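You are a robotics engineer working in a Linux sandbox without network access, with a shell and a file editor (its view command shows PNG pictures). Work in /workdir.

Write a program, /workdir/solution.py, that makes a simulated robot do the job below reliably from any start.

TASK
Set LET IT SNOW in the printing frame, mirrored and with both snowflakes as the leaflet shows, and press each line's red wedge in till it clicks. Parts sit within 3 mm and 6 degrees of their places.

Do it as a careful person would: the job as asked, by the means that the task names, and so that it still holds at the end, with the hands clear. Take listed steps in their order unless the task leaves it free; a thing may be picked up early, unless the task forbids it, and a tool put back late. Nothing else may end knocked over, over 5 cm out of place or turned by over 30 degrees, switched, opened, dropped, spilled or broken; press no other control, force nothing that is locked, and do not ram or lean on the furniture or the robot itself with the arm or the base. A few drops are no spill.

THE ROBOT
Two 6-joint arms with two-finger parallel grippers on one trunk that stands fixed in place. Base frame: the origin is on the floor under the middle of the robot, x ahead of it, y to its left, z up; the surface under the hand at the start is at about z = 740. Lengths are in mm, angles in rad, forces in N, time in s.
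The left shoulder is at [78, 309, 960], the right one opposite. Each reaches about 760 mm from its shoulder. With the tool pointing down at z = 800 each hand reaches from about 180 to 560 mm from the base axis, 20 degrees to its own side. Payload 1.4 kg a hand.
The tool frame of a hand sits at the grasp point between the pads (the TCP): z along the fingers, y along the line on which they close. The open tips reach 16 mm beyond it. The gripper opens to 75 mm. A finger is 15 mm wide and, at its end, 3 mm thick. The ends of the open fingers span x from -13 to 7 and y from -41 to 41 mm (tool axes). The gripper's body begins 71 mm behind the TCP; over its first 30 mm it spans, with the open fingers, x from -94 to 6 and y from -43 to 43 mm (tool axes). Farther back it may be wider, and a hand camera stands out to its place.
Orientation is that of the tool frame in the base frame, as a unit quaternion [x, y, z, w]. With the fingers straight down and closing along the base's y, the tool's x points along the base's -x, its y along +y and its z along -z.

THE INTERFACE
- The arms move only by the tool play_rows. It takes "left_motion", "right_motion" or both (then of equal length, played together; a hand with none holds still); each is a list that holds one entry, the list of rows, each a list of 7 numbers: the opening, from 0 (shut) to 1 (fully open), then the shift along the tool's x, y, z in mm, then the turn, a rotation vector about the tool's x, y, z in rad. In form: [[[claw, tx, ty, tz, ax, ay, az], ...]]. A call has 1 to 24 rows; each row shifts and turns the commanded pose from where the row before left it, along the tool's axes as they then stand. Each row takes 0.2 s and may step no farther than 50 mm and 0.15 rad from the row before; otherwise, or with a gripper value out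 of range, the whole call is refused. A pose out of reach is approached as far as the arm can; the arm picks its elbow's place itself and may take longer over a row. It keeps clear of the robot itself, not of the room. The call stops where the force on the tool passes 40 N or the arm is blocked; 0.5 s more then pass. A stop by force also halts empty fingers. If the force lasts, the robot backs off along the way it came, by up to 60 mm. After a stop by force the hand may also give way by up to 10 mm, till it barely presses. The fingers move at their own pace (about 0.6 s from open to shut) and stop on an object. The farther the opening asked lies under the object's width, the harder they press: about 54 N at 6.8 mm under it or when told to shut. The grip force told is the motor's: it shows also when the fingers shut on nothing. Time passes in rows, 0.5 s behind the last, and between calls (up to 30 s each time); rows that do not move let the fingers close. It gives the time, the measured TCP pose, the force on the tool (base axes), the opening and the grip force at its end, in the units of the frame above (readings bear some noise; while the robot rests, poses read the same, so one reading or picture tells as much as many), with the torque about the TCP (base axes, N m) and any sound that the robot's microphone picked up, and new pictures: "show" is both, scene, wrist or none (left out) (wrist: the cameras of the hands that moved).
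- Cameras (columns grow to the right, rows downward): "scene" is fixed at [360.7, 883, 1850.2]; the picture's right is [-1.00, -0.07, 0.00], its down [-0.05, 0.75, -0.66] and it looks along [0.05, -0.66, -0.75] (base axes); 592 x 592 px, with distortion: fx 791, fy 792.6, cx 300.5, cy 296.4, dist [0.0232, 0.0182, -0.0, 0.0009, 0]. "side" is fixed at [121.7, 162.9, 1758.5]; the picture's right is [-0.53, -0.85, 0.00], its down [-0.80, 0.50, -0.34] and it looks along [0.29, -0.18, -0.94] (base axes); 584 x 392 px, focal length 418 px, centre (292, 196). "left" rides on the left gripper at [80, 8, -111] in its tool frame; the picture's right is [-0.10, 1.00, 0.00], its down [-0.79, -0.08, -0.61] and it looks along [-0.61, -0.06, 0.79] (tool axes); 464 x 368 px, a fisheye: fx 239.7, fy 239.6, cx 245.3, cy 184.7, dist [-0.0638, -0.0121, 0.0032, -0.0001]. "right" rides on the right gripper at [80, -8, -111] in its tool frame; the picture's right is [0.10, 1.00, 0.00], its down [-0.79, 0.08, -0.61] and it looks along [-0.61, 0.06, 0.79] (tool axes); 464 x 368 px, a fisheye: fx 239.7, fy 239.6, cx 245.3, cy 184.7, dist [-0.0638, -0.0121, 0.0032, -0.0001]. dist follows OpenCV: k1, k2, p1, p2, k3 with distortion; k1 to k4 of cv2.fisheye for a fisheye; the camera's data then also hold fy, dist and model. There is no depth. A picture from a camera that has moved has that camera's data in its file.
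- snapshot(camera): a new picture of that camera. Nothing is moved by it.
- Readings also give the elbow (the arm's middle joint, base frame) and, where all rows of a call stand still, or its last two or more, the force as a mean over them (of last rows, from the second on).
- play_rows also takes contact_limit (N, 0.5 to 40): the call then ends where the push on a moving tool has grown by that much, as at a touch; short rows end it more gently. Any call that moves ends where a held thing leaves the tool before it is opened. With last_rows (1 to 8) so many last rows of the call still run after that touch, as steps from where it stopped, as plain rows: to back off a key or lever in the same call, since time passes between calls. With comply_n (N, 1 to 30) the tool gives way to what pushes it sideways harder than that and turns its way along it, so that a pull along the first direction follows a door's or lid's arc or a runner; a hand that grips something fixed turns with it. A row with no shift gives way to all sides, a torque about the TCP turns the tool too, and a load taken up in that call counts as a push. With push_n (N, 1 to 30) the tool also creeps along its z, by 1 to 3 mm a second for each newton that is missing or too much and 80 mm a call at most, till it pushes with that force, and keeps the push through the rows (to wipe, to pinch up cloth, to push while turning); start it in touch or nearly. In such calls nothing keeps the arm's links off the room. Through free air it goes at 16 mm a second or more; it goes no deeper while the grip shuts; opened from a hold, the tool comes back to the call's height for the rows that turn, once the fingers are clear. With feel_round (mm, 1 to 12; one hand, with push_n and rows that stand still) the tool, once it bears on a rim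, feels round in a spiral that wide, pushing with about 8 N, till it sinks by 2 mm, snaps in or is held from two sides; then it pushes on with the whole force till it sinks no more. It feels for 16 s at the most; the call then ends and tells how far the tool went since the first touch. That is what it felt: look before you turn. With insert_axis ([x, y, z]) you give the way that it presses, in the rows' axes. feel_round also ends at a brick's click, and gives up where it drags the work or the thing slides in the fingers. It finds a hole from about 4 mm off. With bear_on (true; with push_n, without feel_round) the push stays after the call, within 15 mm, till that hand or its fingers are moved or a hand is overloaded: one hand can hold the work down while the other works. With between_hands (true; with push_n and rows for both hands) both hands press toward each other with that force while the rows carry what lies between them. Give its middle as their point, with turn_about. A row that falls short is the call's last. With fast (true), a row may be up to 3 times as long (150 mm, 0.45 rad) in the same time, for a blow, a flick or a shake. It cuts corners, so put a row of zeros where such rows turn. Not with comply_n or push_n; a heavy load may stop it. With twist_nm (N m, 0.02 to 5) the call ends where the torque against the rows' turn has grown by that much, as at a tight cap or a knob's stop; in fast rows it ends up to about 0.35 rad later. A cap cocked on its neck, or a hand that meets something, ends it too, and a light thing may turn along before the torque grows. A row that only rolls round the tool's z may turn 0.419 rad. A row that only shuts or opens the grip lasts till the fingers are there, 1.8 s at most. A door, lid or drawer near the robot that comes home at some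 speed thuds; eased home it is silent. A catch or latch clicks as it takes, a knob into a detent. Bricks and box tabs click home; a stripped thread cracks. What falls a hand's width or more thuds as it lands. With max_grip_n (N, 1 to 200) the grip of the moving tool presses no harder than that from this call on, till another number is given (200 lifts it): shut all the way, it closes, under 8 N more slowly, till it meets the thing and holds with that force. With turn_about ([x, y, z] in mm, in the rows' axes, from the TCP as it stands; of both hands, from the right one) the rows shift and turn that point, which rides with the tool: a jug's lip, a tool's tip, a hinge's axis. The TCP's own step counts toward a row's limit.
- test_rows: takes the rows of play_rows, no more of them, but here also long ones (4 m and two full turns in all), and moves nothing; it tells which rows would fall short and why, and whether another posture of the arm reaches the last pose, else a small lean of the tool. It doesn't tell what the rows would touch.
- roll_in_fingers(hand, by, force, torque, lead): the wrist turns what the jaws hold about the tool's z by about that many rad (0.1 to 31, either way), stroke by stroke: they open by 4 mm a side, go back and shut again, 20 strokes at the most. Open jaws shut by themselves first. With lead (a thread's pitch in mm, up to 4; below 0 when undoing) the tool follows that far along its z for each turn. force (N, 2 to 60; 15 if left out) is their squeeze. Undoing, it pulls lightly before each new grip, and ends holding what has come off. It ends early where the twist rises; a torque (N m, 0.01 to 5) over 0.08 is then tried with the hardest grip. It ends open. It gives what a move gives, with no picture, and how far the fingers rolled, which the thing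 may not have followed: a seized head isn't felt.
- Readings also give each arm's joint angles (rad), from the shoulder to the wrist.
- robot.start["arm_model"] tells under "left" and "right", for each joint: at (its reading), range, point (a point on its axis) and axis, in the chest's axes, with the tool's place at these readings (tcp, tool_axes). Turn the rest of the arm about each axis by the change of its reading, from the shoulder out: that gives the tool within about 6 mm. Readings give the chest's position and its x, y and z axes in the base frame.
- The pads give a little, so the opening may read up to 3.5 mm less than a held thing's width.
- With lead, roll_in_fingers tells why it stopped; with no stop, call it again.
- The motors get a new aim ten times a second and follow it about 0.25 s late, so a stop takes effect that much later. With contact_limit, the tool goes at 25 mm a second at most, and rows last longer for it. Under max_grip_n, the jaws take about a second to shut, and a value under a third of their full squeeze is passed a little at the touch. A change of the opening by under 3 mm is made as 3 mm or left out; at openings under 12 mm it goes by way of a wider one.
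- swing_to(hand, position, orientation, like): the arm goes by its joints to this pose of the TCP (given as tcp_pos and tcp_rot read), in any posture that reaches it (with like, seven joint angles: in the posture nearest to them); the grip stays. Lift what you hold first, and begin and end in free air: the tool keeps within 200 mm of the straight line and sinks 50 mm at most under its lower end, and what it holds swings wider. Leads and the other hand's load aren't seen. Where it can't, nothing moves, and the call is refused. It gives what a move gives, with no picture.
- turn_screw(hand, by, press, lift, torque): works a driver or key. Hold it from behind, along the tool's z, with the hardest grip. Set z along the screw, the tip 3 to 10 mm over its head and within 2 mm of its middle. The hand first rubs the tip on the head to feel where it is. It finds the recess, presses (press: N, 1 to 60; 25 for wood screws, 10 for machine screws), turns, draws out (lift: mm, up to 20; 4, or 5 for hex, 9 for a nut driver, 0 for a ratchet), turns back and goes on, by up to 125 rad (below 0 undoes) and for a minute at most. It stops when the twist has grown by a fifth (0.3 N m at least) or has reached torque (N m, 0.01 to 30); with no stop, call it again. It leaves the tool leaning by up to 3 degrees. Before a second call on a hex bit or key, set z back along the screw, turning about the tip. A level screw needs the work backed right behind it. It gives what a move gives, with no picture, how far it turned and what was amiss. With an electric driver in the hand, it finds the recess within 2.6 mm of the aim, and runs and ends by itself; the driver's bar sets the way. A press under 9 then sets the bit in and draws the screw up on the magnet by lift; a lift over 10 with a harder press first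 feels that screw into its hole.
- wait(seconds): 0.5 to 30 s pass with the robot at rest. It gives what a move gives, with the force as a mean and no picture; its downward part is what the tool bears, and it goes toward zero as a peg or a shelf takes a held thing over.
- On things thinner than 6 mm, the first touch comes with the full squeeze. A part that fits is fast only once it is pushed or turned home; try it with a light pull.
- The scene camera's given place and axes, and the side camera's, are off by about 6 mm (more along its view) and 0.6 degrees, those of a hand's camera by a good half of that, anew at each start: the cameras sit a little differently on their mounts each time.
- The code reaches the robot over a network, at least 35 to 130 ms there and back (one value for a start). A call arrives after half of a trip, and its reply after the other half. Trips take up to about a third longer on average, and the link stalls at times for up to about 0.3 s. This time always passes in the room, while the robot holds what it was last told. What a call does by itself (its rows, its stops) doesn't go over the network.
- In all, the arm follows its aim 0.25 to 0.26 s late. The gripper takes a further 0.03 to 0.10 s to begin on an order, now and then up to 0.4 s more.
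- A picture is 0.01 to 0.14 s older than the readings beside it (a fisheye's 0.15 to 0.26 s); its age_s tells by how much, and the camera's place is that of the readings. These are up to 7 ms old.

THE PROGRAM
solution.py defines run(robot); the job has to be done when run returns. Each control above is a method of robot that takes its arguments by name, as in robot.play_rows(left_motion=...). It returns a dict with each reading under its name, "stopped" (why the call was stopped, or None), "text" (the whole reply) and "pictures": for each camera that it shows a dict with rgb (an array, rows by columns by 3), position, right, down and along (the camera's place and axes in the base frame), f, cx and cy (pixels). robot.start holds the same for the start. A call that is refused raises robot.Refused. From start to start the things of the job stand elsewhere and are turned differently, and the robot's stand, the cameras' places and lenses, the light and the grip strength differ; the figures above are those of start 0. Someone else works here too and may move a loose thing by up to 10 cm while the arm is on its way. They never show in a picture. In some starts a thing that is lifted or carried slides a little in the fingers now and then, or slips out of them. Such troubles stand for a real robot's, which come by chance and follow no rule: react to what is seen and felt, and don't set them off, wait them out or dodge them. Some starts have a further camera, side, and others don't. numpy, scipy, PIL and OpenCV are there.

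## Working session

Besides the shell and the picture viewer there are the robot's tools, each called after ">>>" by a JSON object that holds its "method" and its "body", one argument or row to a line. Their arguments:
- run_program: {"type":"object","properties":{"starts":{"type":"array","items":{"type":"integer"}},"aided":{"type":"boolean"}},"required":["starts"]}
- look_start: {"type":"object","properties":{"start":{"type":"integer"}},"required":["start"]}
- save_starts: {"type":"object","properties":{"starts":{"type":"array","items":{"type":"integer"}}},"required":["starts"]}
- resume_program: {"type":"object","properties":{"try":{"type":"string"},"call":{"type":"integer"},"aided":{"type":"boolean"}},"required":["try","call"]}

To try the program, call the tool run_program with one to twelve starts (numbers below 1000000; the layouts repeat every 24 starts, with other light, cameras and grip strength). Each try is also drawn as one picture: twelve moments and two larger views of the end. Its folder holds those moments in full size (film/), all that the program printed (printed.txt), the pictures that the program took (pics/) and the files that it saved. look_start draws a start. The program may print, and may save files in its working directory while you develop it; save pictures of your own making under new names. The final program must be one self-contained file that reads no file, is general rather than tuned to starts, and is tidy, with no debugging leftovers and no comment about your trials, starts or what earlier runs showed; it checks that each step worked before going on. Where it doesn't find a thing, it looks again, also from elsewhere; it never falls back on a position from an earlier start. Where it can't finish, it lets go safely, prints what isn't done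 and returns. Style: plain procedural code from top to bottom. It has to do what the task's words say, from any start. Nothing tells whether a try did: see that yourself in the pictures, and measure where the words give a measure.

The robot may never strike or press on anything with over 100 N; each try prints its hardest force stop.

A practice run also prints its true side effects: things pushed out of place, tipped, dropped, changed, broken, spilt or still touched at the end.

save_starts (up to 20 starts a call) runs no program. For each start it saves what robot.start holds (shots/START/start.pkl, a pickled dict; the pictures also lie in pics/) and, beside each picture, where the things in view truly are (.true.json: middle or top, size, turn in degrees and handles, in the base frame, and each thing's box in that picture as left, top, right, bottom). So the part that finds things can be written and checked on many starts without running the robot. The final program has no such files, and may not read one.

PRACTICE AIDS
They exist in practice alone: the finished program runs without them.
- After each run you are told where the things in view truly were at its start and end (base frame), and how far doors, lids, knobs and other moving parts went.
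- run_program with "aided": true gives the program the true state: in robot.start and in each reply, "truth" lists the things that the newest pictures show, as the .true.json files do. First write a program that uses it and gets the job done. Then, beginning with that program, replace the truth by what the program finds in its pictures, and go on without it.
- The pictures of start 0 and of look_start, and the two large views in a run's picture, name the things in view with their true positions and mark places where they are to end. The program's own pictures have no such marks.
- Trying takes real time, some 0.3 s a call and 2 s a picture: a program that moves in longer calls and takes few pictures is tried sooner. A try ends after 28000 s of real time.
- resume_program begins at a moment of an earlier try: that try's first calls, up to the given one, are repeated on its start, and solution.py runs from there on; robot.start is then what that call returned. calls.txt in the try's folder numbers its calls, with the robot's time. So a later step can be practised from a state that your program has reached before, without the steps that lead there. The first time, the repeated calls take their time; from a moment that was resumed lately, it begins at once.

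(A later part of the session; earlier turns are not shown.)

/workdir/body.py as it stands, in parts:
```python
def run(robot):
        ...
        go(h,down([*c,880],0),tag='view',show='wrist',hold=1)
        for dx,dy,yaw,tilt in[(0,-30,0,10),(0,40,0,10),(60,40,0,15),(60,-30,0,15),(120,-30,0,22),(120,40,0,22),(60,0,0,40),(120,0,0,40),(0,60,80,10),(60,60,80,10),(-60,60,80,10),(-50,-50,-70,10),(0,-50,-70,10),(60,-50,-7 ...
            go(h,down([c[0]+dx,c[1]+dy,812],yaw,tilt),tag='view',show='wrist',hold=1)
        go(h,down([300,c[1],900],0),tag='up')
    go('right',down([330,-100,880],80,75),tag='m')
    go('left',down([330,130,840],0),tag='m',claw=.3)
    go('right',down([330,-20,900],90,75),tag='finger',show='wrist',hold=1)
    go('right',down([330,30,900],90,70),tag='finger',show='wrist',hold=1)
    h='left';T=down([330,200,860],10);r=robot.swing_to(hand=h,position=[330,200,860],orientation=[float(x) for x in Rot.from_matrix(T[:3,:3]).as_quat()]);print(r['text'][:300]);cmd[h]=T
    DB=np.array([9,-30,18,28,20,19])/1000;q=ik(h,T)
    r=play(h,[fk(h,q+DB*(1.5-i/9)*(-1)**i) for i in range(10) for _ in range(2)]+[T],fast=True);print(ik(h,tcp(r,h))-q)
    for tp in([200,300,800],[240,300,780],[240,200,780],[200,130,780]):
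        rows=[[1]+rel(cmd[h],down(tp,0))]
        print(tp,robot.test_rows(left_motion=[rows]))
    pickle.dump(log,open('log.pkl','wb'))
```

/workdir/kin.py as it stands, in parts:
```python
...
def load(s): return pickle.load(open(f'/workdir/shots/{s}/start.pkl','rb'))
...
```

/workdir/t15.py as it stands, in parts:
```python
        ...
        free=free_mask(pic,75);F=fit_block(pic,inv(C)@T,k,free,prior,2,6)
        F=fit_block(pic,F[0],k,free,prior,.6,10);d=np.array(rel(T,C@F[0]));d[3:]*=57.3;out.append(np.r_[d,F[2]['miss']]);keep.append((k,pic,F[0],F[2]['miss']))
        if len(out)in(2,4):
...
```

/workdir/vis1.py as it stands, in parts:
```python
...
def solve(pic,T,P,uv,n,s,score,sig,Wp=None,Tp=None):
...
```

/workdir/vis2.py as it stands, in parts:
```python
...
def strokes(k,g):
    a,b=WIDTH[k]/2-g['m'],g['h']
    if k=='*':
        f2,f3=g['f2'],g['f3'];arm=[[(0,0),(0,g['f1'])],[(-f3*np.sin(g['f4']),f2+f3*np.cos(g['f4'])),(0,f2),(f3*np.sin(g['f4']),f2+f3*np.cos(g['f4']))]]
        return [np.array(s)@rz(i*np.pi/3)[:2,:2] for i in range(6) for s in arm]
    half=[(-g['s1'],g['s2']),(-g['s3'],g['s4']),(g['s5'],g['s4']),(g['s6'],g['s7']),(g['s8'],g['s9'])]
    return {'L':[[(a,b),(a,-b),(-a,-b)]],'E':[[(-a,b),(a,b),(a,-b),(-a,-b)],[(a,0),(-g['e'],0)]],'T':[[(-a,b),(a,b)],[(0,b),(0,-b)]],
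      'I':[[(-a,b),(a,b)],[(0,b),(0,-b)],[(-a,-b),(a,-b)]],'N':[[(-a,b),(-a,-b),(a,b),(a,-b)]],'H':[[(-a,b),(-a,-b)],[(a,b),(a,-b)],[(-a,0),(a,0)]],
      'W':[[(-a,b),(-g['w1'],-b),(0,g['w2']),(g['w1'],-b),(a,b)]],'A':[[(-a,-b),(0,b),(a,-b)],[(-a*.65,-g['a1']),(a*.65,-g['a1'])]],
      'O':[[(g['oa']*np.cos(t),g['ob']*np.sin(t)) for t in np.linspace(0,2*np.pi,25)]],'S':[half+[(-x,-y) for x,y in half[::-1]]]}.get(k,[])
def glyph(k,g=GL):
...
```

```bash
cd /workdir; python - <<'E'
s=open('vis2.py').read()
a=s.index('GL=');b=s.index('\n',a)
s=s[:a]+"GL={'m':3.1,'h':8.05,'t':2.95,'e':3.06,'w1':4.92,'w2':4.43,'s1':5.6,'s2':4,'s3':2.8,'s4':-.5,'s5':4,'f1':9.2,'f2':4.9,'f3':3.24,'f4':.78,'ft':1.73,'a1':2.83,'body':20.5,'rel':2.3,'oa':6.92,'ob':8,'s6':0,'s7':0,'s8':0,'s9':0}"+s[b:]
a=s.index('    half=[');b=s.index('\n',a)
s=s[:a]+"    half=[(g['s1']*np.cos(t),g['s2']+g['s5']*np.sin(t)) for t in np.linspace(g['s3'],g['s4'],12)];low=[((g['s1']+g['s6'])*np.cos(t),g['s2']+g['s7']+(g['s5']-g['s7'])*np.sin(t)) for t in np.linspace(g['s3']+g['s8'],g['s4']+g['s9'],12)]"+s[b:]
s=s.replace("for x,y in half[::-1]","for x,y in low[::-1]")
open('vis2.py','w').write(s)
E
sed -i "s/prior,.6,10/prior,.75,10/" t15.py; python t15.py; sed -i "s/n=='f4'/n in('f4','s3','s4','s8','s9')/" t16.py; python t16.py | tail -2
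```

```text
L 5 [ 1.2   0.82  4.38 -1.48  0.37 -0.51  0.05] [2.76 2.63 1.85 2.29 1.62 1.38 0.02]
O 4 [ 0.3  -0.    4.99  0.06  0.22 -0.42  0.05] [1.41 2.51 1.56 0.92 0.45 0.54 0.04]
S 6 [-0.79  0.11  1.46 -1.69 -0.65 -0.04  0.11] [0.68 2.72 1.99 2.31 1.43 1.41 0.21]
T 2 [-2.2  -1.37  3.26  3.69 -2.57 -0.46  0.05] [1.43 0.3  2.04 3.99 0.69 0.71 0.  ]
T 5 [-0.43  0.2   3.76  0.03  0.56 -0.33  0.04] [1.37 2.32 1.09 0.96 2.   0.32 0.01]
* 7 [ 0.13 -0.88  4.34  0.21  0.13 -0.45  0.08] [1.37 2.04 3.46 1.23 0.69 2.84 0.23]
H 4 [ 0.86 -0.4   2.21  0.85 -1.98 -2.51  0.06] [0.77 1.56 0.54 0.26 0.54 0.24 0.03]
# 6 [ 1.19  0.72 -0.47  1.29 -1.77  0.03  0.06] [0.73 3.61 2.64 1.42 2.11 1.86 0.03]
E 7 [-0.4   1.43  3.43 -0.49 -0.01 -0.51  0.05] [1.53 1.15 0.9  0.71 1.14 0.32 0.01]
I 3 [-1.45  0.17  3.24  0.71  0.26  1.02  0.07] [2.11 2.07 2.44 0.73 1.35 0.36 0.01]
N 5 [ 0.23 -2.67  3.72  0.45  0.78 -0.25  0.07] [2.57 0.86 7.01 0.63 1.71 1.69 0.24]
W 4 [-1.79 -1.86  4.01  0.11 -0.04  0.02  0.04] [1.58 1.55 1.88 0.73 1.35 0.32 0.02]
* 5 [-0.18 -2.44  4.1   0.1  -0.01 -0.71  0.06] [1.83 1.09 1.07 0.27 0.38 0.32 0.01]
A 3 [ 1.25 -2.87  6.39 -1.89 -0.75  2.15  0.06] [0.88 0.91 0.9  0.31 1.   0.48 0.01]
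  3 [ 0.41 -2.27  0.82  1.58 -2.01 -0.14  0.03] [1.1  0.68 1.69 0.96 1.1  0.56 0.  ]
# 5 [ 0.03 -1.92  2.32 -2.14  0.6   0.58  0.04] [1.13 2.22 1.17 2.49 3.06 0.55 0.01]
0.060970767124279124
0.05949434146672001 0.7399786025679631 {'m': 3.097, 'h': 8.047, 't': 2.945, 'e': 3.123, 'w1': 4.915, 'w2': 4.39, 's1': 5.102, 's2': 4.441, 's3': 2.903, 's4': -0.555, 's5': 3.583, 'f1': 9.24, 'f2': 4.804, 'f3': 3.329, 'f4': 0.752, 'ft': 1.68, 'a1': 2.821, 'body': 20.234, 'rel': 2.234, 'oa': 6.908, 'ob': 7.977, 's6': 0.181, 's7': 0.174, 's8': -0.016, 's9': 0.016}
0.05941142307205818 0.7392145107043588 {'m': 3.098, 'h': 8.045, 't': 2.942, 'e': 3.126, 'w1': 4.918, 'w2': 4.378, 's1': 5.115, 's2': 4.43, 's3': 2.9, 's4': -0.551, 's5': 3.604, 'f1': 9.247, 'f2': 4.787, 'f3': 3.342, 'f4': 0.749, 'ft': 1.675, 'a1': 2.855, 'body': 20.171, 'rel': 2.236, 'oa': 6.908, 'ob': 7.974, 's6': 0.16, 's7': 0.181, 's8': -0.012, 's9': 0.006}
```

```bash
mkdir -p /workdir/src; cd /workdir; cat > src/a_geometry.py <<'E'
"""Sets LET IT SNOW in the printing frame and locks each line with its wedge.

Lengths are in mm and angles in rad; poses are 4 x 4 matrices. The hand cameras find the frame, the trays and the
parts by matching their shapes. A Kalman filter learns from those sightings how far each arm is from its readings.
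"""
import cv2
import numpy as np
from scipy.ndimage import gaussian_filter1d
from scipy.spatial.transform import Rotation

DEG = np.pi / 180

# ---------------------------------------------------------------- the job and its things

# Each line from its first place to its last: '*' is a snowflake, '_' the space and '#' the wedge.
LINES = ('LET_IT#', '*SNOW*#')
WIDTH = {'L': 16, 'E': 17, 'T': 18, 'I': 12, 'S': 18, 'N': 19, 'O': 20, 'W': 26, 'H': 19, 'A': 20,
         '*': 22, '_': 13, '#': 14}
ONE_WAY_UP = 'LETWA'
DEPTH = 24
RELIEF = 2.3

# The frame's and the trays' origins are in the middle of their tops. Lines run from the frame's +x to its -x.
TABLE = 740
FRAME = (95, 57.5, 17)
SLOT_Y = (24, -24)
SLOT_END = (55.15, 71.45)
SLOT_SIDE = 12.3
SLOT_DEPTH = 11
TRAY = (95, 105, 9)
TRAY_RIM = 4
TRAY_DEPTH = 5


def height(kind):
    """A part's height without its raised sign. Its origin is in the middle of that top face."""
    return 19.5 if kind in '_#' else 20.5


# ---------------------------------------------------------------- poses

def rx(a):
    c, s = np.cos(a), np.sin(a)
    return np.array([[1, 0, 0], [0, c, -s], [0, s, c]])


def ry(a):
    c, s = np.cos(a), np.sin(a)
    return np.array([[c, 0, s], [0, 1, 0], [-s, 0, c]])


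def rz(a):
    c, s = np.cos(a), np.sin(a)
    return np.array([[c, -s, 0], [s, c, 0], [0, 0, 1]])


def pose(turn, place=(0, 0, 0)):
    T = np.eye(4)
    T[:3, :3], T[:3, 3] = turn, place
    return T


def shift(x, y, z):
    return pose(np.eye(3), (x, y, z))


def inv(T):
    return pose(T[:3, :3].T, -T[:3, :3].T @ T[:3, 3])


def apply(T, points):
    return np.asarray(points) @ T[:3, :3].T + T[:3, 3]


def twist(step):
    return pose(Rotation.from_rotvec(step[3:]).as_matrix(), step[:3])


def between(A, B):
    """The shift and rotation vector, in A's axes, that lead from A to B."""
    D = inv(A) @ B
    return np.r_[D[:3, 3], Rotation.from_matrix(D[:3, :3]).as_rotvec()]


def heading(T):
    return np.arctan2(T[1, 0], T[0, 0])


def wrap(angle):
    return (angle + np.pi) % (2 * np.pi) - np.pi


# ---------------------------------------------------------------- the arms' kinematics

SIDE = {'left': 1, 'right': -1}
DOWN = np.diag([-1.0, 1, -1])
LOW_STOP = np.array([-2.6, -1.53, 0.3, -1.53, -1.53, -2.06])
HIGH_STOP = np.array([2.6, 2.06, 3.05, 1.53, 1.53, 2.06])
WRIST_TO_TCP = np.array([44, 0, 166.27])


def shoulder(hand):
    return np.array([60.0, 300 * SIDE[hand], 960])


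def forward(hand, q):
    """The tool's pose at the angles q: base, shoulder, elbow, wrist pitch, wrist side and roll."""
    R = rz(q[0])
    p = shoulder(hand) + R @ [20, 0, 0]
    for angle, link in ((q[1], [0, 0, 264]), (q[2] - np.pi / 2, [245, 0, 60]), (q[3] - np.pi / 2, [0, 0, -74])):
        R = R @ ry(angle)
        p = p + R @ link
    R = R @ rx(q[4]) @ rz(q[5]) @ DOWN
    return pose(R, p + R @ WRIST_TO_TCP)


def inverse(hand, T):
    """The angles for a tool pose; where it is too far, those of the arm stretched toward it."""
    R = T[:3, :3]
    w = T[:3, 3] - R @ WRIST_TO_TCP - shoulder(hand)
    base = np.arctan2(w[1], w[0])
    M = rz(-base) @ R @ DOWN
    pitch = np.arctan2(M[0, 2], M[2, 2])
    r, z = np.hypot(w[0], w[1]) - 20 + 74 * np.sin(pitch), w[2] + 74 * np.cos(pitch)
    a, b, d = 264, np.hypot(245, 60), np.hypot(r, z)
    upper = np.arctan2(r, z) - np.arccos(np.clip((a * a + d * d - b * b) / (2 * a * d), -1, 1))
    elbow = np.pi - np.arccos(np.clip((a * a + b * b - d * d) / (2 * a * b), -1, 1)) + np.arctan2(60, 245)
    return np.array([base, upper, elbow, pitch + np.pi - upper - elbow, -np.arcsin(M[1, 2]),
                     np.arctan2(M[1, 0], M[1, 1])])


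def jacobian(hand, q, point=(0, 0, 0)):
    """How each joint shifts a point of the tool and turns the tool, in the base's axes."""
    T = forward(hand, q)
    J = np.zeros((6, 6))
    for i, step in enumerate(np.eye(6) * 1e-5):
        U = forward(hand, q + step)
        turn = U[:3, :3] @ T[:3, :3].T
        J[:, i] = np.r_[apply(U, point) - apply(T, point), turn[2, 1], turn[0, 2], turn[1, 0]] / 1e-5
    return J


E
cat > src/b_vision.py <<'E'
# ---------------------------------------------------------------- cameras

def camera_pose(pic):
    return pose(np.array([pic['right'], pic['down'], pic['along']]).T, pic['position'])


def project(pic, points):
    x, y, z = points[..., 0], points[..., 1], points[..., 2]
    k = pic.get('dist', (0, 0, 0, 0, 0))
    if pic.get('model') == 'fisheye':
        r = np.hypot(x, y) + 1e-9
        t = np.minimum(np.arctan2(r, z), 1.6)
        scale = t * np.polyval([k[3], k[2], k[1], k[0], 1], t * t) / r
        a, b = x * scale, y * scale
    else:
        a, b = x / z, y / z
        r2 = a * a + b * b
        scale = np.polyval([k[4], k[1], k[0], 1], r2)
        a, b = (a * scale + 2 * k[2] * a * b + k[3] * (r2 + 2 * a * a),
                b * scale + 2 * k[3] * a * b + k[2] * (r2 + 2 * b * b))
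    return np.stack([pic['cx'] + pic['f'] * a, pic['cy'] + pic.get('fy', pic['f']) * b], -1)


def rays(pic, pixels):
    """The directions in which pixels of a hand's camera look."""
    a, b = (pixels[..., 0] - pic['cx']) / pic['f'], (pixels[..., 1] - pic['cy']) / pic['fy']
    r = np.hypot(a, b) + 1e-9
    k, t = pic['dist'], np.linspace(0, 1.6, 400)
    t = np.interp(r, t * np.polyval([k[3], k[2], k[1], k[0], 1], t * t), t)
    return np.stack([a / r * np.sin(t), b / r * np.sin(t), np.cos(t)], -1)


def sample(image, pixels, how=cv2.INTER_CUBIC):
    return cv2.remap(image, pixels[..., 0].astype(np.float32), pixels[..., 1].astype(np.float32), how)


def flow(pic, T, points):
    """How the points' pixels move as their owner, at T in the camera's axes, shifts and turns."""
    now = project(pic, apply(T, points))
    return np.stack([(project(pic, apply(T @ twist(s), points)) - now) / 1e-4 for s in np.eye(6) * 1e-4], -1)


def along_lines(lines, spacing):
    """Points along polylines, and the lines' directions there."""
    points, directions = [], []
    for line in lines:
        line = np.array(line, float)
        for a, b in zip(line[:-1], line[1:]):
            length = np.linalg.norm(b - a)
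            n = max(2, int(length / spacing))
            points.append(a + np.outer((np.arange(n) + 0.5) / n, b - a))
            directions.append(np.tile((b - a) / length, (n, 1)))
    return np.vstack(points), np.vstack(directions)


def edge_axes(pic, T, points, directions):
    """Pixels of edge points, with unit vectors along and across the edge."""
    pixels = project(pic, apply(T, points))
    along = project(pic, apply(T, points + 0.1 * directions)) - pixels
    along /= np.linalg.norm(along, axis=1, keepdims=True) + 1e-9
    return pixels, along, along[:, ::-1] * [-1, 1]


def profiles(image, pixels, along, across, offsets):
    line = pixels[:, None] + offsets[:, None] * across[:, None]
    return sum(sample(image, line + k * along[:, None]) for k in (-1.5, -0.5, 0.5, 1.5)) / 4


# ---------------------------------------------------------------- the fingers in a hand's picture

def finger_outline(opening, side):
    y = opening / 2
    return np.array([(6, y + 20.5, -44), (6, y + 7.5, -12.85), (6, y + 2.7, 13.8), (6, y, 13.8), (-7.4, y, 13.8),
                     (-49.2, y + 1.9, -36)]) * [1, side, 1]


def fit_mount(shots, mount):
    """Where the camera truly sits on the tool, and its blur, from (picture, opening) pairs that show the fingers."""
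    prior = 1 / np.array([2.5, 2.5, 4.5, 0.005, 0.005, 0.005]) ** 2
    error = np.zeros(6)
    for reach in (12, 8, 4, 3, 2, 2):
        offsets = np.arange(-4 * reach - 20, 4 * reach + 21) / 4
        slopes, misses, weights, widths = [], [], [], []
        for pic, opening in shots:
            points, directions = along_lines([finger_outline(opening, -1)[::-1], finger_outline(opening, 1)], 3)
            view = inv(mount @ twist(error))
            pixels, along, across = edge_axes(pic, view, points, directions)
            grey = profiles(pic['rgb'].astype(np.float32).mean(2), pixels, along / 2, across, offsets)
            rise = gaussian_filter1d(grey, 3, axis=1, order=1)
            rough = (rise / (grey + 20))[:, 20:-20].argmax(1) + 20
            k = np.clip((rise * (abs(offsets - offsets[rough, None]) < 1.3)).argmax(1), 16, len(offsets) - 17)
            row = np.arange(len(k))
            a, b, c = rise[row, k - 1], rise[row, k], rise[row, k + 1]
            misses.append(offsets[k] + np.clip((a - c) / (8 * (a - 2 * b + c) - 1e-9), -0.2, 0.2))
            weights.append(np.clip(b / 4, 0, 1) ** 2)
            widths.append(((grey[row, k + 16] - grey[row, k - 16]) / (4 * np.sqrt(2 * np.pi) * b + 1e-9))[b > 2])
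            moved = [project(pic, apply(twist(-s) @ view, points)) - pixels for s in np.eye(6) * 1e-4]
            slopes.append(np.stack([(m * across).sum(1) / 1e-4 for m in moved], 1))
        J, miss, weight = np.vstack(slopes), np.concatenate(misses), np.concatenate(weights)
        step = np.zeros(6)
        for scale in np.geomspace(reach / 2, reach / 7, 6):
            w = weight / (1 + ((miss - J @ step) / scale) ** 2) * 3 / np.sqrt(len(shots))
            step = np.linalg.solve(J.T @ (J * w[:, None]) + np.diag(prior), J.T @ (w * miss) - prior * error)
        error += step
    return mount @ twist(error), float(np.clip(1.25 * np.median(np.concatenate(widths)) - 0.35, 0.55, 1.4))


def clear_view(pic, tool, opening):
    """The pixels that show the room: inside the lens's circle, and not the fingers of the tool at that pose."""
    v, u = np.indices(pic['rgb'].shape[:2])
    hidden = np.zeros(v.shape, np.uint8)
    for side in (-1, 1):
        line = finger_outline(opening, side)
        root = [(6, side * opening / 2, -62), (6, side * (opening / 2 + 24), -62), line[0]]
        for corners in (np.vstack([line, (-49, line[-1, 1], -62), root]), np.vstack([line[:4], root])):
            outline = project(pic, apply(tool, along_lines([corners], 1.5)[0]))
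            cv2.fillPoly(hidden, [np.int32(outline * 8)], 1, shift=3)
    hidden = cv2.dilate(hidden, cv2.getStructuringElement(cv2.MORPH_ELLIPSE, (5, 5)))
    clear = (hidden == 0) & (np.hypot(u - pic['cx'], v - pic['cy']) < 0.95 * pic['f']) & (v < pic['cy'] + 62)
    clear[:2] = clear[:, :2] = clear[:, -2:] = False
    return clear.astype(np.uint8)


# ---------------------------------------------------------------- the frame and the trays, by their edges

def rectangle(y, half_x, half_y, z):
    return [(sx * half_x, y + sy * half_y, z) for sx, sy in ((-1, -1), (1, -1), (1, 1), (-1, 1), (-1, -1))]


def hollows(kind):
    """The recesses of the frame or a tray: middle y, half length, half width and depth."""
    if kind == 'frame':
        return [(y, end, SLOT_SIDE, SLOT_DEPTH) for y, end in zip(SLOT_Y, SLOT_END)]
    return [(0, TRAY[0] - TRAY_RIM, TRAY[1] - TRAY_RIM, TRAY_DEPTH)]


def plate_edges(kind):
    x, y, z = FRAME if kind == 'frame' else TRAY
    lines = [rectangle(0, x, y, 0), rectangle(0, x, y, -z)]
    for middle, a, b, depth in hollows(kind):
        lines += [rectangle(middle, a, b, 0), rectangle(middle, a, b, -depth)]
    if kind == 'frame':
        lines += [rectangle(-47.3, 87.7, 1.8, 0), [(-8, 42.4, 0), (8, 42.4, 0), (0, 55.1, 0), (-8, 42.4, 0)]]
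    return along_lines(lines, 3.5)


def cast_plate(kind, eye, ways):
    """How far rays from the eye go till they meet the frame or tray, and a number for the face that they meet."""
    x, y, z = FRAME if kind == 'frame' else TRAY
    a, b = ([-x, -y, -z] - eye) / ways, ([x, y, 0] - eye) / ways
    near = np.minimum(a, b)
    reach = near.max(-1)
    hit = (reach <= np.maximum(a, b).min(-1)) & (reach > 0)
    face = np.where(hit, 1 + near.argmax(-1), 0)
    px, py = eye[0] + ways[..., 0] * reach, eye[1] + ways[..., 1] * reach
    top = face == 3
    if kind == 'frame':
        face[top & (abs(py + 47.3) < 1.8) & (abs(px) < 87.7)] = 4
        face[top & (py > 42.4) & (abs(px) < 0.63 * (55.1 - py))] = 5
    for middle, a, b, depth in hollows(kind):
        inside = top & (abs(px) < a) & (abs(py - middle) < b)
        far = np.maximum(([-a, middle - b, -depth] - eye) / ways[inside], ([a, middle + b, 1] - eye) / ways[inside])
        reach[inside] = far.min(-1)
        face[inside] = np.where(far.argmin(-1) == 2, 7, 6)
    return np.where(hit, reach, np.inf), face


def match_edges(pic, clear, kind, T, reach):
    """For each edge point in view, how well the faces around it explain the picture at each offset across it."""
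    points, directions = plate_edges(kind)
    back = inv(T)
    eye = back[:3, 3]
    pixels, along, across = edge_axes(pic, T, points, directions)
    distance = np.linalg.norm(points - eye, axis=1)
    shown = cast_plate(kind, eye, (points - eye) / distance[:, None])[0] > distance - 1
    shown &= sample(clear, pixels[:, None] + np.array([-4, 0, 4])[:, None] * across[:, None], cv2.INTER_NEAREST).all(1)
    if shown.sum() < 30:
        return None
    points, pixels, along, across = points[shown], pixels[shown], along[shown], across[shown]
    fine = np.arange(-36, 37) / 6
    face = cast_plate(kind, eye, rays(pic, pixels[:, None] + fine[:, None] * across[:, None]) @ back[:3, :3].T)[1]
    band = np.c_[np.zeros(len(face), int), np.cumsum(face[:, 1:] != face[:, :-1], 1)]
    band = np.clip(band - band[:, 36:37] + 2, 0, 4)
    basis = gaussian_filter1d((band[..., None] == np.arange(5)).astype(float), 5.4, axis=1, mode='nearest')[:, 9:-9:3]
    window = np.cos(fine[9:-9:3] / 5.5 * np.pi / 2) ** 2
    window /= window.sum()
    basis = (basis - (basis * window[:, None]).sum(1, keepdims=True)) * np.sqrt(window)[:, None]
    offsets = np.arange(-2 * reach - 9, 2 * reach + 10) / 2
    seen = profiles(pic['rgb'].astype(np.float32), pixels, along, across, offsets)
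    seen = np.lib.stride_tricks.sliding_window_view(seen, len(window), axis=1)
    seen = (seen - (seen * window).sum(-1, keepdims=True)) * np.sqrt(window)
    share = seen @ basis[:, None]
    gram = np.linalg.inv(basis.transpose(0, 2, 1) @ basis + 0.002 * np.eye(5))
    score = ((share @ gram[:, None]) * share).sum((2, 3)) / ((seen * seen).sum((2, 3)) + 30)
    offsets = offsets[9:-9]
    score *= sample(clear, pixels[:, None] + offsets[:, None] * across[:, None], cv2.INTER_NEAREST)
    return np.einsum('nkj,nk->nj', flow(pic, T, points), across), offsets, np.exp(12 * (score - 1))


def pull_edges(J, offsets, likely, step, home, prior, scales):
    """Moves a pose step onto the best offsets near it. Gives the step, its information and the share that fits."""
    for scale in scales:
        now = J @ step
        near = likely * np.exp(-0.5 * ((offsets - now[:, None]) / scale) ** 2)
        total = near.sum(1) + 1e-12
        weight = total / (total + 0.05)
        w = weight / max(scale, 0.8) ** 2
        info = J.T @ (J * w[:, None])
        step = step + np.linalg.solve(info + prior, J.T @ (w * (near @ offsets / total - now)) - prior @ (step - home))
    return step, info, weight.mean()


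def fit_plate(pic, clear, kind, guess, spread):
    """The frame's or a tray's pose in the camera's axes, its information and the share of edges that fit."""
    prior = np.linalg.inv(spread)
    table = match_edges(pic, clear, kind, guess, 20)
    if table is None:
        return None
    J, offsets, likely = table
    tries = np.random.default_rng(0).standard_normal((3000, 6)) @ np.linalg.cholesky(spread).T
    tries *= np.linspace(0.3, 2, len(tries))[:, None]
    broad = np.log(0.02 + gaussian_filter1d(likely, 3, axis=1))
    column = np.clip(np.rint((tries @ J.T - offsets[0]) * 2).astype(int), 0, len(offsets) - 1)
    best = np.argsort(-broad[np.arange(len(J)), column].sum(1))[:12]
    steps = [pull_edges(*table, s, 0, prior, (2.5, 2, 1.5, 1.2, 1, 0.8, 0.6)) for s in tries[best]]
    T = guess @ twist(max(steps, key=lambda s: s[2] - 0.001 * s[0] @ prior @ s[0])[0])
    for reach, scales in ((5, (2, 1.5, 1.2, 1, 0.8, 0.8)), (2, (1, 0.8, 0.7, 0.6, 0.6, 0.6))):
        table = match_edges(pic, clear, kind, T, reach)
        if table is None:
            return None
        step, info, share = pull_edges(*table, np.zeros(6), between(T, guess), prior, scales)
        T = T @ twist(step)
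    return T, info, share


# ---------------------------------------------------------------- the parts, by drawing them

def strokes(kind):
    """The middle lines of a block's mirrored sign, seen from above."""
    a, b = WIDTH[kind] / 2 - 3.1, 8.05
    twig = [[(0, 0), (0, 9.25)], [(-2.3, 7.25), (0, 4.8), (2.3, 7.25)]]
    hook = [(5.2 * np.cos(t), 4.5 + 3.5 * np.sin(t)) for t in np.linspace(2.9, -0.55, 12)]
    return {'L': [[(a, b), (a, -b), (-a, -b)]],
            'E': [[(-a, b), (a, b), (a, -b), (-a, -b)], [(a, 0), (-3.1, 0)]],
            'T': [[(-a, b), (a, b)], [(0, b), (0, -b)]],
            'I': [[(-a, b), (a, b)], [(0, b), (0, -b)], [(-a, -b), (a, -b)]],
            'S': [hook + [(-x, -y) for x, y in hook[::-1]]],
            'N': [[(-a, b), (-a, -b), (a, b), (a, -b)]],
            'O': [[(a * np.cos(t), b * np.sin(t)) for t in np.linspace(0, 2 * np.pi, 25)]],
            'W': [[(-a, b), (-a / 2, -b), (0, 4.4), (a / 2, -b), (a, b)]],
            'H': [[(-a, b), (-a, -b)], [(a, b), (a, -b)], [(-a, 0), (a, 0)]],
            'A': [[(-a, -b), (0, b), (a, -b)], [(-4.5, -2.85), (4.5, -2.85)]],
            '*': [np.array(line) @ rz(i * np.pi / 3)[:2, :2] for i in range(6) for line in twig]}.get(kind, [])


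def draw_sign(kind):
    sign = np.zeros((641, 641), np.uint8)
    for line in strokes(kind):
        cv2.polylines(sign, [np.int32((np.array(line) + 16) * 320)], False, 1, 34 if kind == '*' else 59, shift=4)
    return sign


SIGNS = {kind: draw_sign(kind) for kind in WIDTH}
# Rough colours of a part's sides across x and y, its top, and its sign's flanks and top.
WOOD = np.array([(85, 65, 32), (85, 65, 32), (205, 180, 130), (40, 40, 60), (80, 85, 120)], np.float32)
RED = np.array([(85, 15, 15), (85, 15, 15), (175, 50, 50), (0, 0, 0), (0, 0, 0)], np.float32)


def part_corners(kind, tall=None):
    levels = (-(tall or height(kind)), 0 if kind in '_#' else RELIEF / 2)
    return np.array([(x * WIDTH[kind] / 2, y * DEPTH / 2, z) for x in (-1, 1) for y in (-1, 1) for z in levels])


def cut_patch(pic, clear, pixels, margin, fine):
    """The part of a picture around some pixels, with fine x fine rays for each pixel of it."""
    size = clear.shape[::-1]
    u0, v0 = np.clip(np.int32(pixels.min(0) - margin), 0, size)
    u1, v1 = np.clip(np.int32(pixels.max(0) + margin + 1), 0, size)
    if min(u1 - u0, v1 - v0) < 12:
        return None
    v, u = np.mgrid[fine * v0:fine * v1, fine * u0:fine * u1]
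    ways = rays(pic, (np.stack([u, v], -1) - (fine - 1) / 2) / fine).astype(np.float32)
    return {'rays': np.ascontiguousarray(ways.transpose(2, 0, 1)), 'corner': (u0, v0), 'fine': fine,
            'rgb': pic['rgb'][v0:v1, u0:u1].astype(np.float32), 'clear': clear[v0:v1, u0:u1] > 0}


def draw_part(patch, kind, T, tall, blur):
    """For each pixel, the shares of background and of the part's five faces, and the point of the part it shows."""
    back = inv(T).astype(np.float32)
    eye, ways = back[:3, 3], np.tensordot(back[:3, :3], patch['rays'], 1) + np.float32(1e-9)
    low, high = np.float32([-WIDTH[kind] / 2, -DEPTH / 2, -tall]), np.float32([WIDTH[kind] / 2, DEPTH / 2, 0])
    a, b = (low - eye)[:, None, None] / ways, (high - eye)[:, None, None] / ways
    near = np.minimum(a, b)
    reach = near.max(0)
    face = np.where(reach == near[2], 3, np.where(reach == near[1], 2, 1)) * (reach < np.maximum(a, b).min(0))
    if kind not in '_#':
        for level in range(4):
            x, y = ways[:2] / ways[2] * np.float32(20 * (RELIEF * level / 3 - eye[2])) + (20 * eye[:2, None, None] + 320)
            face[cv2.remap(SIGNS[kind], x, y, cv2.INTER_NEAREST) > 0] = 4 + level // 3
    size, fine = patch['clear'].shape[::-1], patch['fine']
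    cover = np.dstack([cv2.resize(np.float32(face == i), size, interpolation=cv2.INTER_AREA) for i in range(6)])
    cover = cv2.GaussianBlur(cover, (0, 0), blur)
    cover = 1.75 * cover - 0.75 * cv2.GaussianBlur(cover, (0, 0), 1.1)
    points = eye + (ways * reach)[:, fine // 2::fine, fine // 2::fine].transpose(1, 2, 0)
    return cover, np.clip(points, low, high)


def slide_part(pic, clear, kind, T, tall, reach):
    """Slides a drawing of the part over the picture by up to reach pixels. Gives the best pose and its likeness."""
    corners = project(pic, apply(T, part_corners(kind, tall)))
    small, large = cut_patch(pic, clear, corners, 3, 1), cut_patch(pic, clear, corners, 3 + reach, 1)
    if small is None:
        return T, 0
    cover = draw_part(small, kind, T, tall, 1.1)[0]
    around = np.median(large['rgb'][large['clear']], 0) if large['clear'].any() else np.zeros(3)
    drawing = np.float32(cover @ np.vstack([around, RED if kind == '#' else WOOD]))
    use = np.float32(cv2.dilate(np.uint8(cover[..., 0] < 0.5), np.ones((5, 5), np.uint8)))[..., None]
    drawing = (drawing - (drawing * use).sum((0, 1)) / (use.sum() + 1e-6)) * use
    seen = np.float32(large['clear'])
    rgb = cv2.GaussianBlur(large['rgb'], (0, 0), 0.7) * seen[..., None]

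    def total(image, kernel):
        return cv2.matchTemplate(np.ascontiguousarray(image), np.ascontiguousarray(kernel), cv2.TM_CCORR)

    count = total(seen, use[..., 0]) + 1e-3
    both, theirs, ours = total(rgb, drawing), total((rgb * rgb).sum(2), use[..., 0]), total(seen, (drawing ** 2).sum(2))
    for c in range(3):
        a, b = total(rgb[..., c], use[..., 0]), total(seen, drawing[..., c])
        both, theirs, ours = both - a * b / count, theirs - a * a / count, ours - b * b / count
    likeness = both / np.sqrt(np.maximum(theirs * ours, 1) + (30 * count) ** 2) * np.minimum(2 * count / (use.sum() + 1), 1)
    v, u = np.unravel_index(likeness.argmax(), likeness.shape)
    moved = np.array([u, v]) + large['corner'] - small['corner']
    way = rays(pic, project(pic, T[:3, 3]) + moved)
    return pose(T[:3, :3], way * np.linalg.norm(T[:3, 3])), float(likeness[v, u])


def fit_part(pic, clear, kind, guess, spread, blur, start=None, tall=None):
    """A part's pose in the camera's axes, its information and the share of the picture's contrast it leaves unexplained."""
    T, tall, prior = guess if start is None else start, tall or height(kind), np.linalg.inv(spread)
    patch = cut_patch(pic, clear, project(pic, apply(T, part_corners(kind, tall))), 7, 3)
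    if patch is None:
        return None
    v, u = np.mgrid[-1:1:patch['clear'].shape[0] * 1j, -1:1:patch['clear'].shape[1] * 1j].astype(np.float32)
    shading = [(0, u), (0, v), (0, u * v), (0, u * u), (0, v * v), (1, v), (2, u), (3, u), (3, v)]
    for turn in range(12):
        cover, points = draw_part(patch, kind, T, tall, blur)
        use = (cv2.dilate(np.uint8(cover[..., 0] < 0.5), np.ones((7, 7), np.uint8)) > 0) & patch['clear']
        if use.sum() < 100:
            return None
        basis = np.dstack([cover] + [cover[..., face] * ramp for face, ramp in shading])[use]
        seen, weight = patch['rgb'][use], np.ones(use.sum(), np.float32)
        for _ in range(2):
            weighted = basis.T * weight
            colours = np.linalg.solve(weighted @ basis + np.diag([0.01] * 6 + [0.5] * 9), weighted @ seen)
            miss = seen - basis @ colours
            error = (miss * miss).sum(1)
            weight = 1 / (1 + error / (9 * np.median(error) + 1))
        F = flow(pic, T, points[use])
        down, right = (slope[use] @ colours[:6] for slope in np.gradient(cover, axis=(0, 1)))
        J = -(right[:, :, None] * F[:, None, 0] + down[:, :, None] * F[:, None, 1]).reshape(-1, 6)
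        w = np.repeat(weight, 3) / (4 * np.average(error, weights=weight))
        info = J.T @ (J * w[:, None])
        step = np.linalg.solve(info + prior, J.T @ (w * miss.ravel()) - prior @ between(guess, T))
        T = T @ twist(step)
        if turn > 1 and abs(step * [1, 1, 1, 15, 15, 15]).max() < 0.03:
            break
    return T, info, float(error.mean() / seen.var(0).sum())


E
cat > t18.py <<'E'
exec(open('src/a_geometry.py').read()+open('src/b_vision.py').read())
import pickle,time
np.set_printoptions(precision=2,suppress=True,linewidth=170)
def tcp(r,h): return pose(Rotation.from_quat(r[h+'_tcp_rot']).as_matrix(),r[h+'_tcp_pos'])
M=pickle.load(open('v/mounts.pkl','rb'));t=time.time()
for s in range(0,24,2):
    d=pickle.load(open(f'shots/{s}/start.pkl','rb'))
    for h in SIDE:
        pic=d['pictures'][h];m0=inv(tcp(d,h))@camera_pose(pic);m,b=fit_mount([(pic,d[h+'_width'])],m0);e=between(m0@twist(M[s,h]),m)
        print(s,h,apply(m@inv(m0@twist(M[s,h])),[2,0,12])-[2,0,12],e[3:]*57,round(b,2))
print(time.time()-t)
c=clear_view(pic,inv(m),75);cv2.imwrite('v/a.png',cv2.resize((pic['rgb']*(.4+.6*c[...,None]))[...,::-1].astype(np.uint8),None,fx=2,fy=2))
E
python t18.py
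```

```text
0 left [-0.    0.05  0.06] [-0.   -0.04  0.06] 0.67
0 right [-0.03  0.03  0.09] [ 0.01 -0.1   0.02] 0.72
2 left [-0.01  0.02  0.08] [ 0.03 -0.05  0.02] 0.76
2 right [ 0.02 -0.01  0.04] [ 0.02 -0.09  0.01] 0.84
4 left [  7.43   4.41 -11.88] [-0.22 -0.01  0.03] 0.83
4 right [-0.02  0.07  0.03] [-0.02 -0.17  0.08] 1.07
6 left [ 0.07 -0.01 -0.12] [ 0.01  0.05 -0.02] 0.72
6 right [-0.05 -0.    0.18] [-0.02  0.07 -0.01] 0.87
8 left [ 0.06  0.01 -0.07] [ 0.08 -0.03  0.01] 0.81
8 right [-0.07 -0.02  0.26] [ 0.   -0.02 -0.01] 0.71
10 left [ 0.03 -0.01 -0.06] [ 0.02  0.05 -0.02] 0.79
10 right [ 0.01 -0.02 -0.04] [-0.05 -0.04 -0.02] 1.09
12 left [-0.    0.02  0.06] [ 0.02 -0.04  0.01] 0.96
12 right [ 0.04 -0.07 -0.08] [ 0.08  0.01 -0.05] 0.9
14 left [-0.06  0.05  0.25] [ 0.04 -0.17  0.04] 0.81
14 right [ 0.01 -0.02  0.09] [ 0.04 -0.07 -0.02] 0.83
16 left [ 0.1   0.06 -0.14] [ 0.11 -0.    0.05] 0.81
16 right [-0.13 -0.04  0.18] [-0.08  0.03 -0.05] 1.27
18 left [ 0.1   0.07 -0.08] [ 0.1  -0.07  0.03] 0.83
18 right [-0.05  0.06  0.24] [-0.02 -0.07  0.06] 0.88
20 left [0.02 0.02 0.06] [ 0.07 -0.03  0.01] 1.21
20 right [ 0.03 -0.01  0.13] [0.1  0.05 0.  ] 1.02
22 left [0.01 0.06 0.01] [ 0.01 -0.14  0.06] 0.79
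22 right [ 0.05  0.02 -0.08] [ 0.04 -0.07  0.01] 0.85
0.8531510829925537
```

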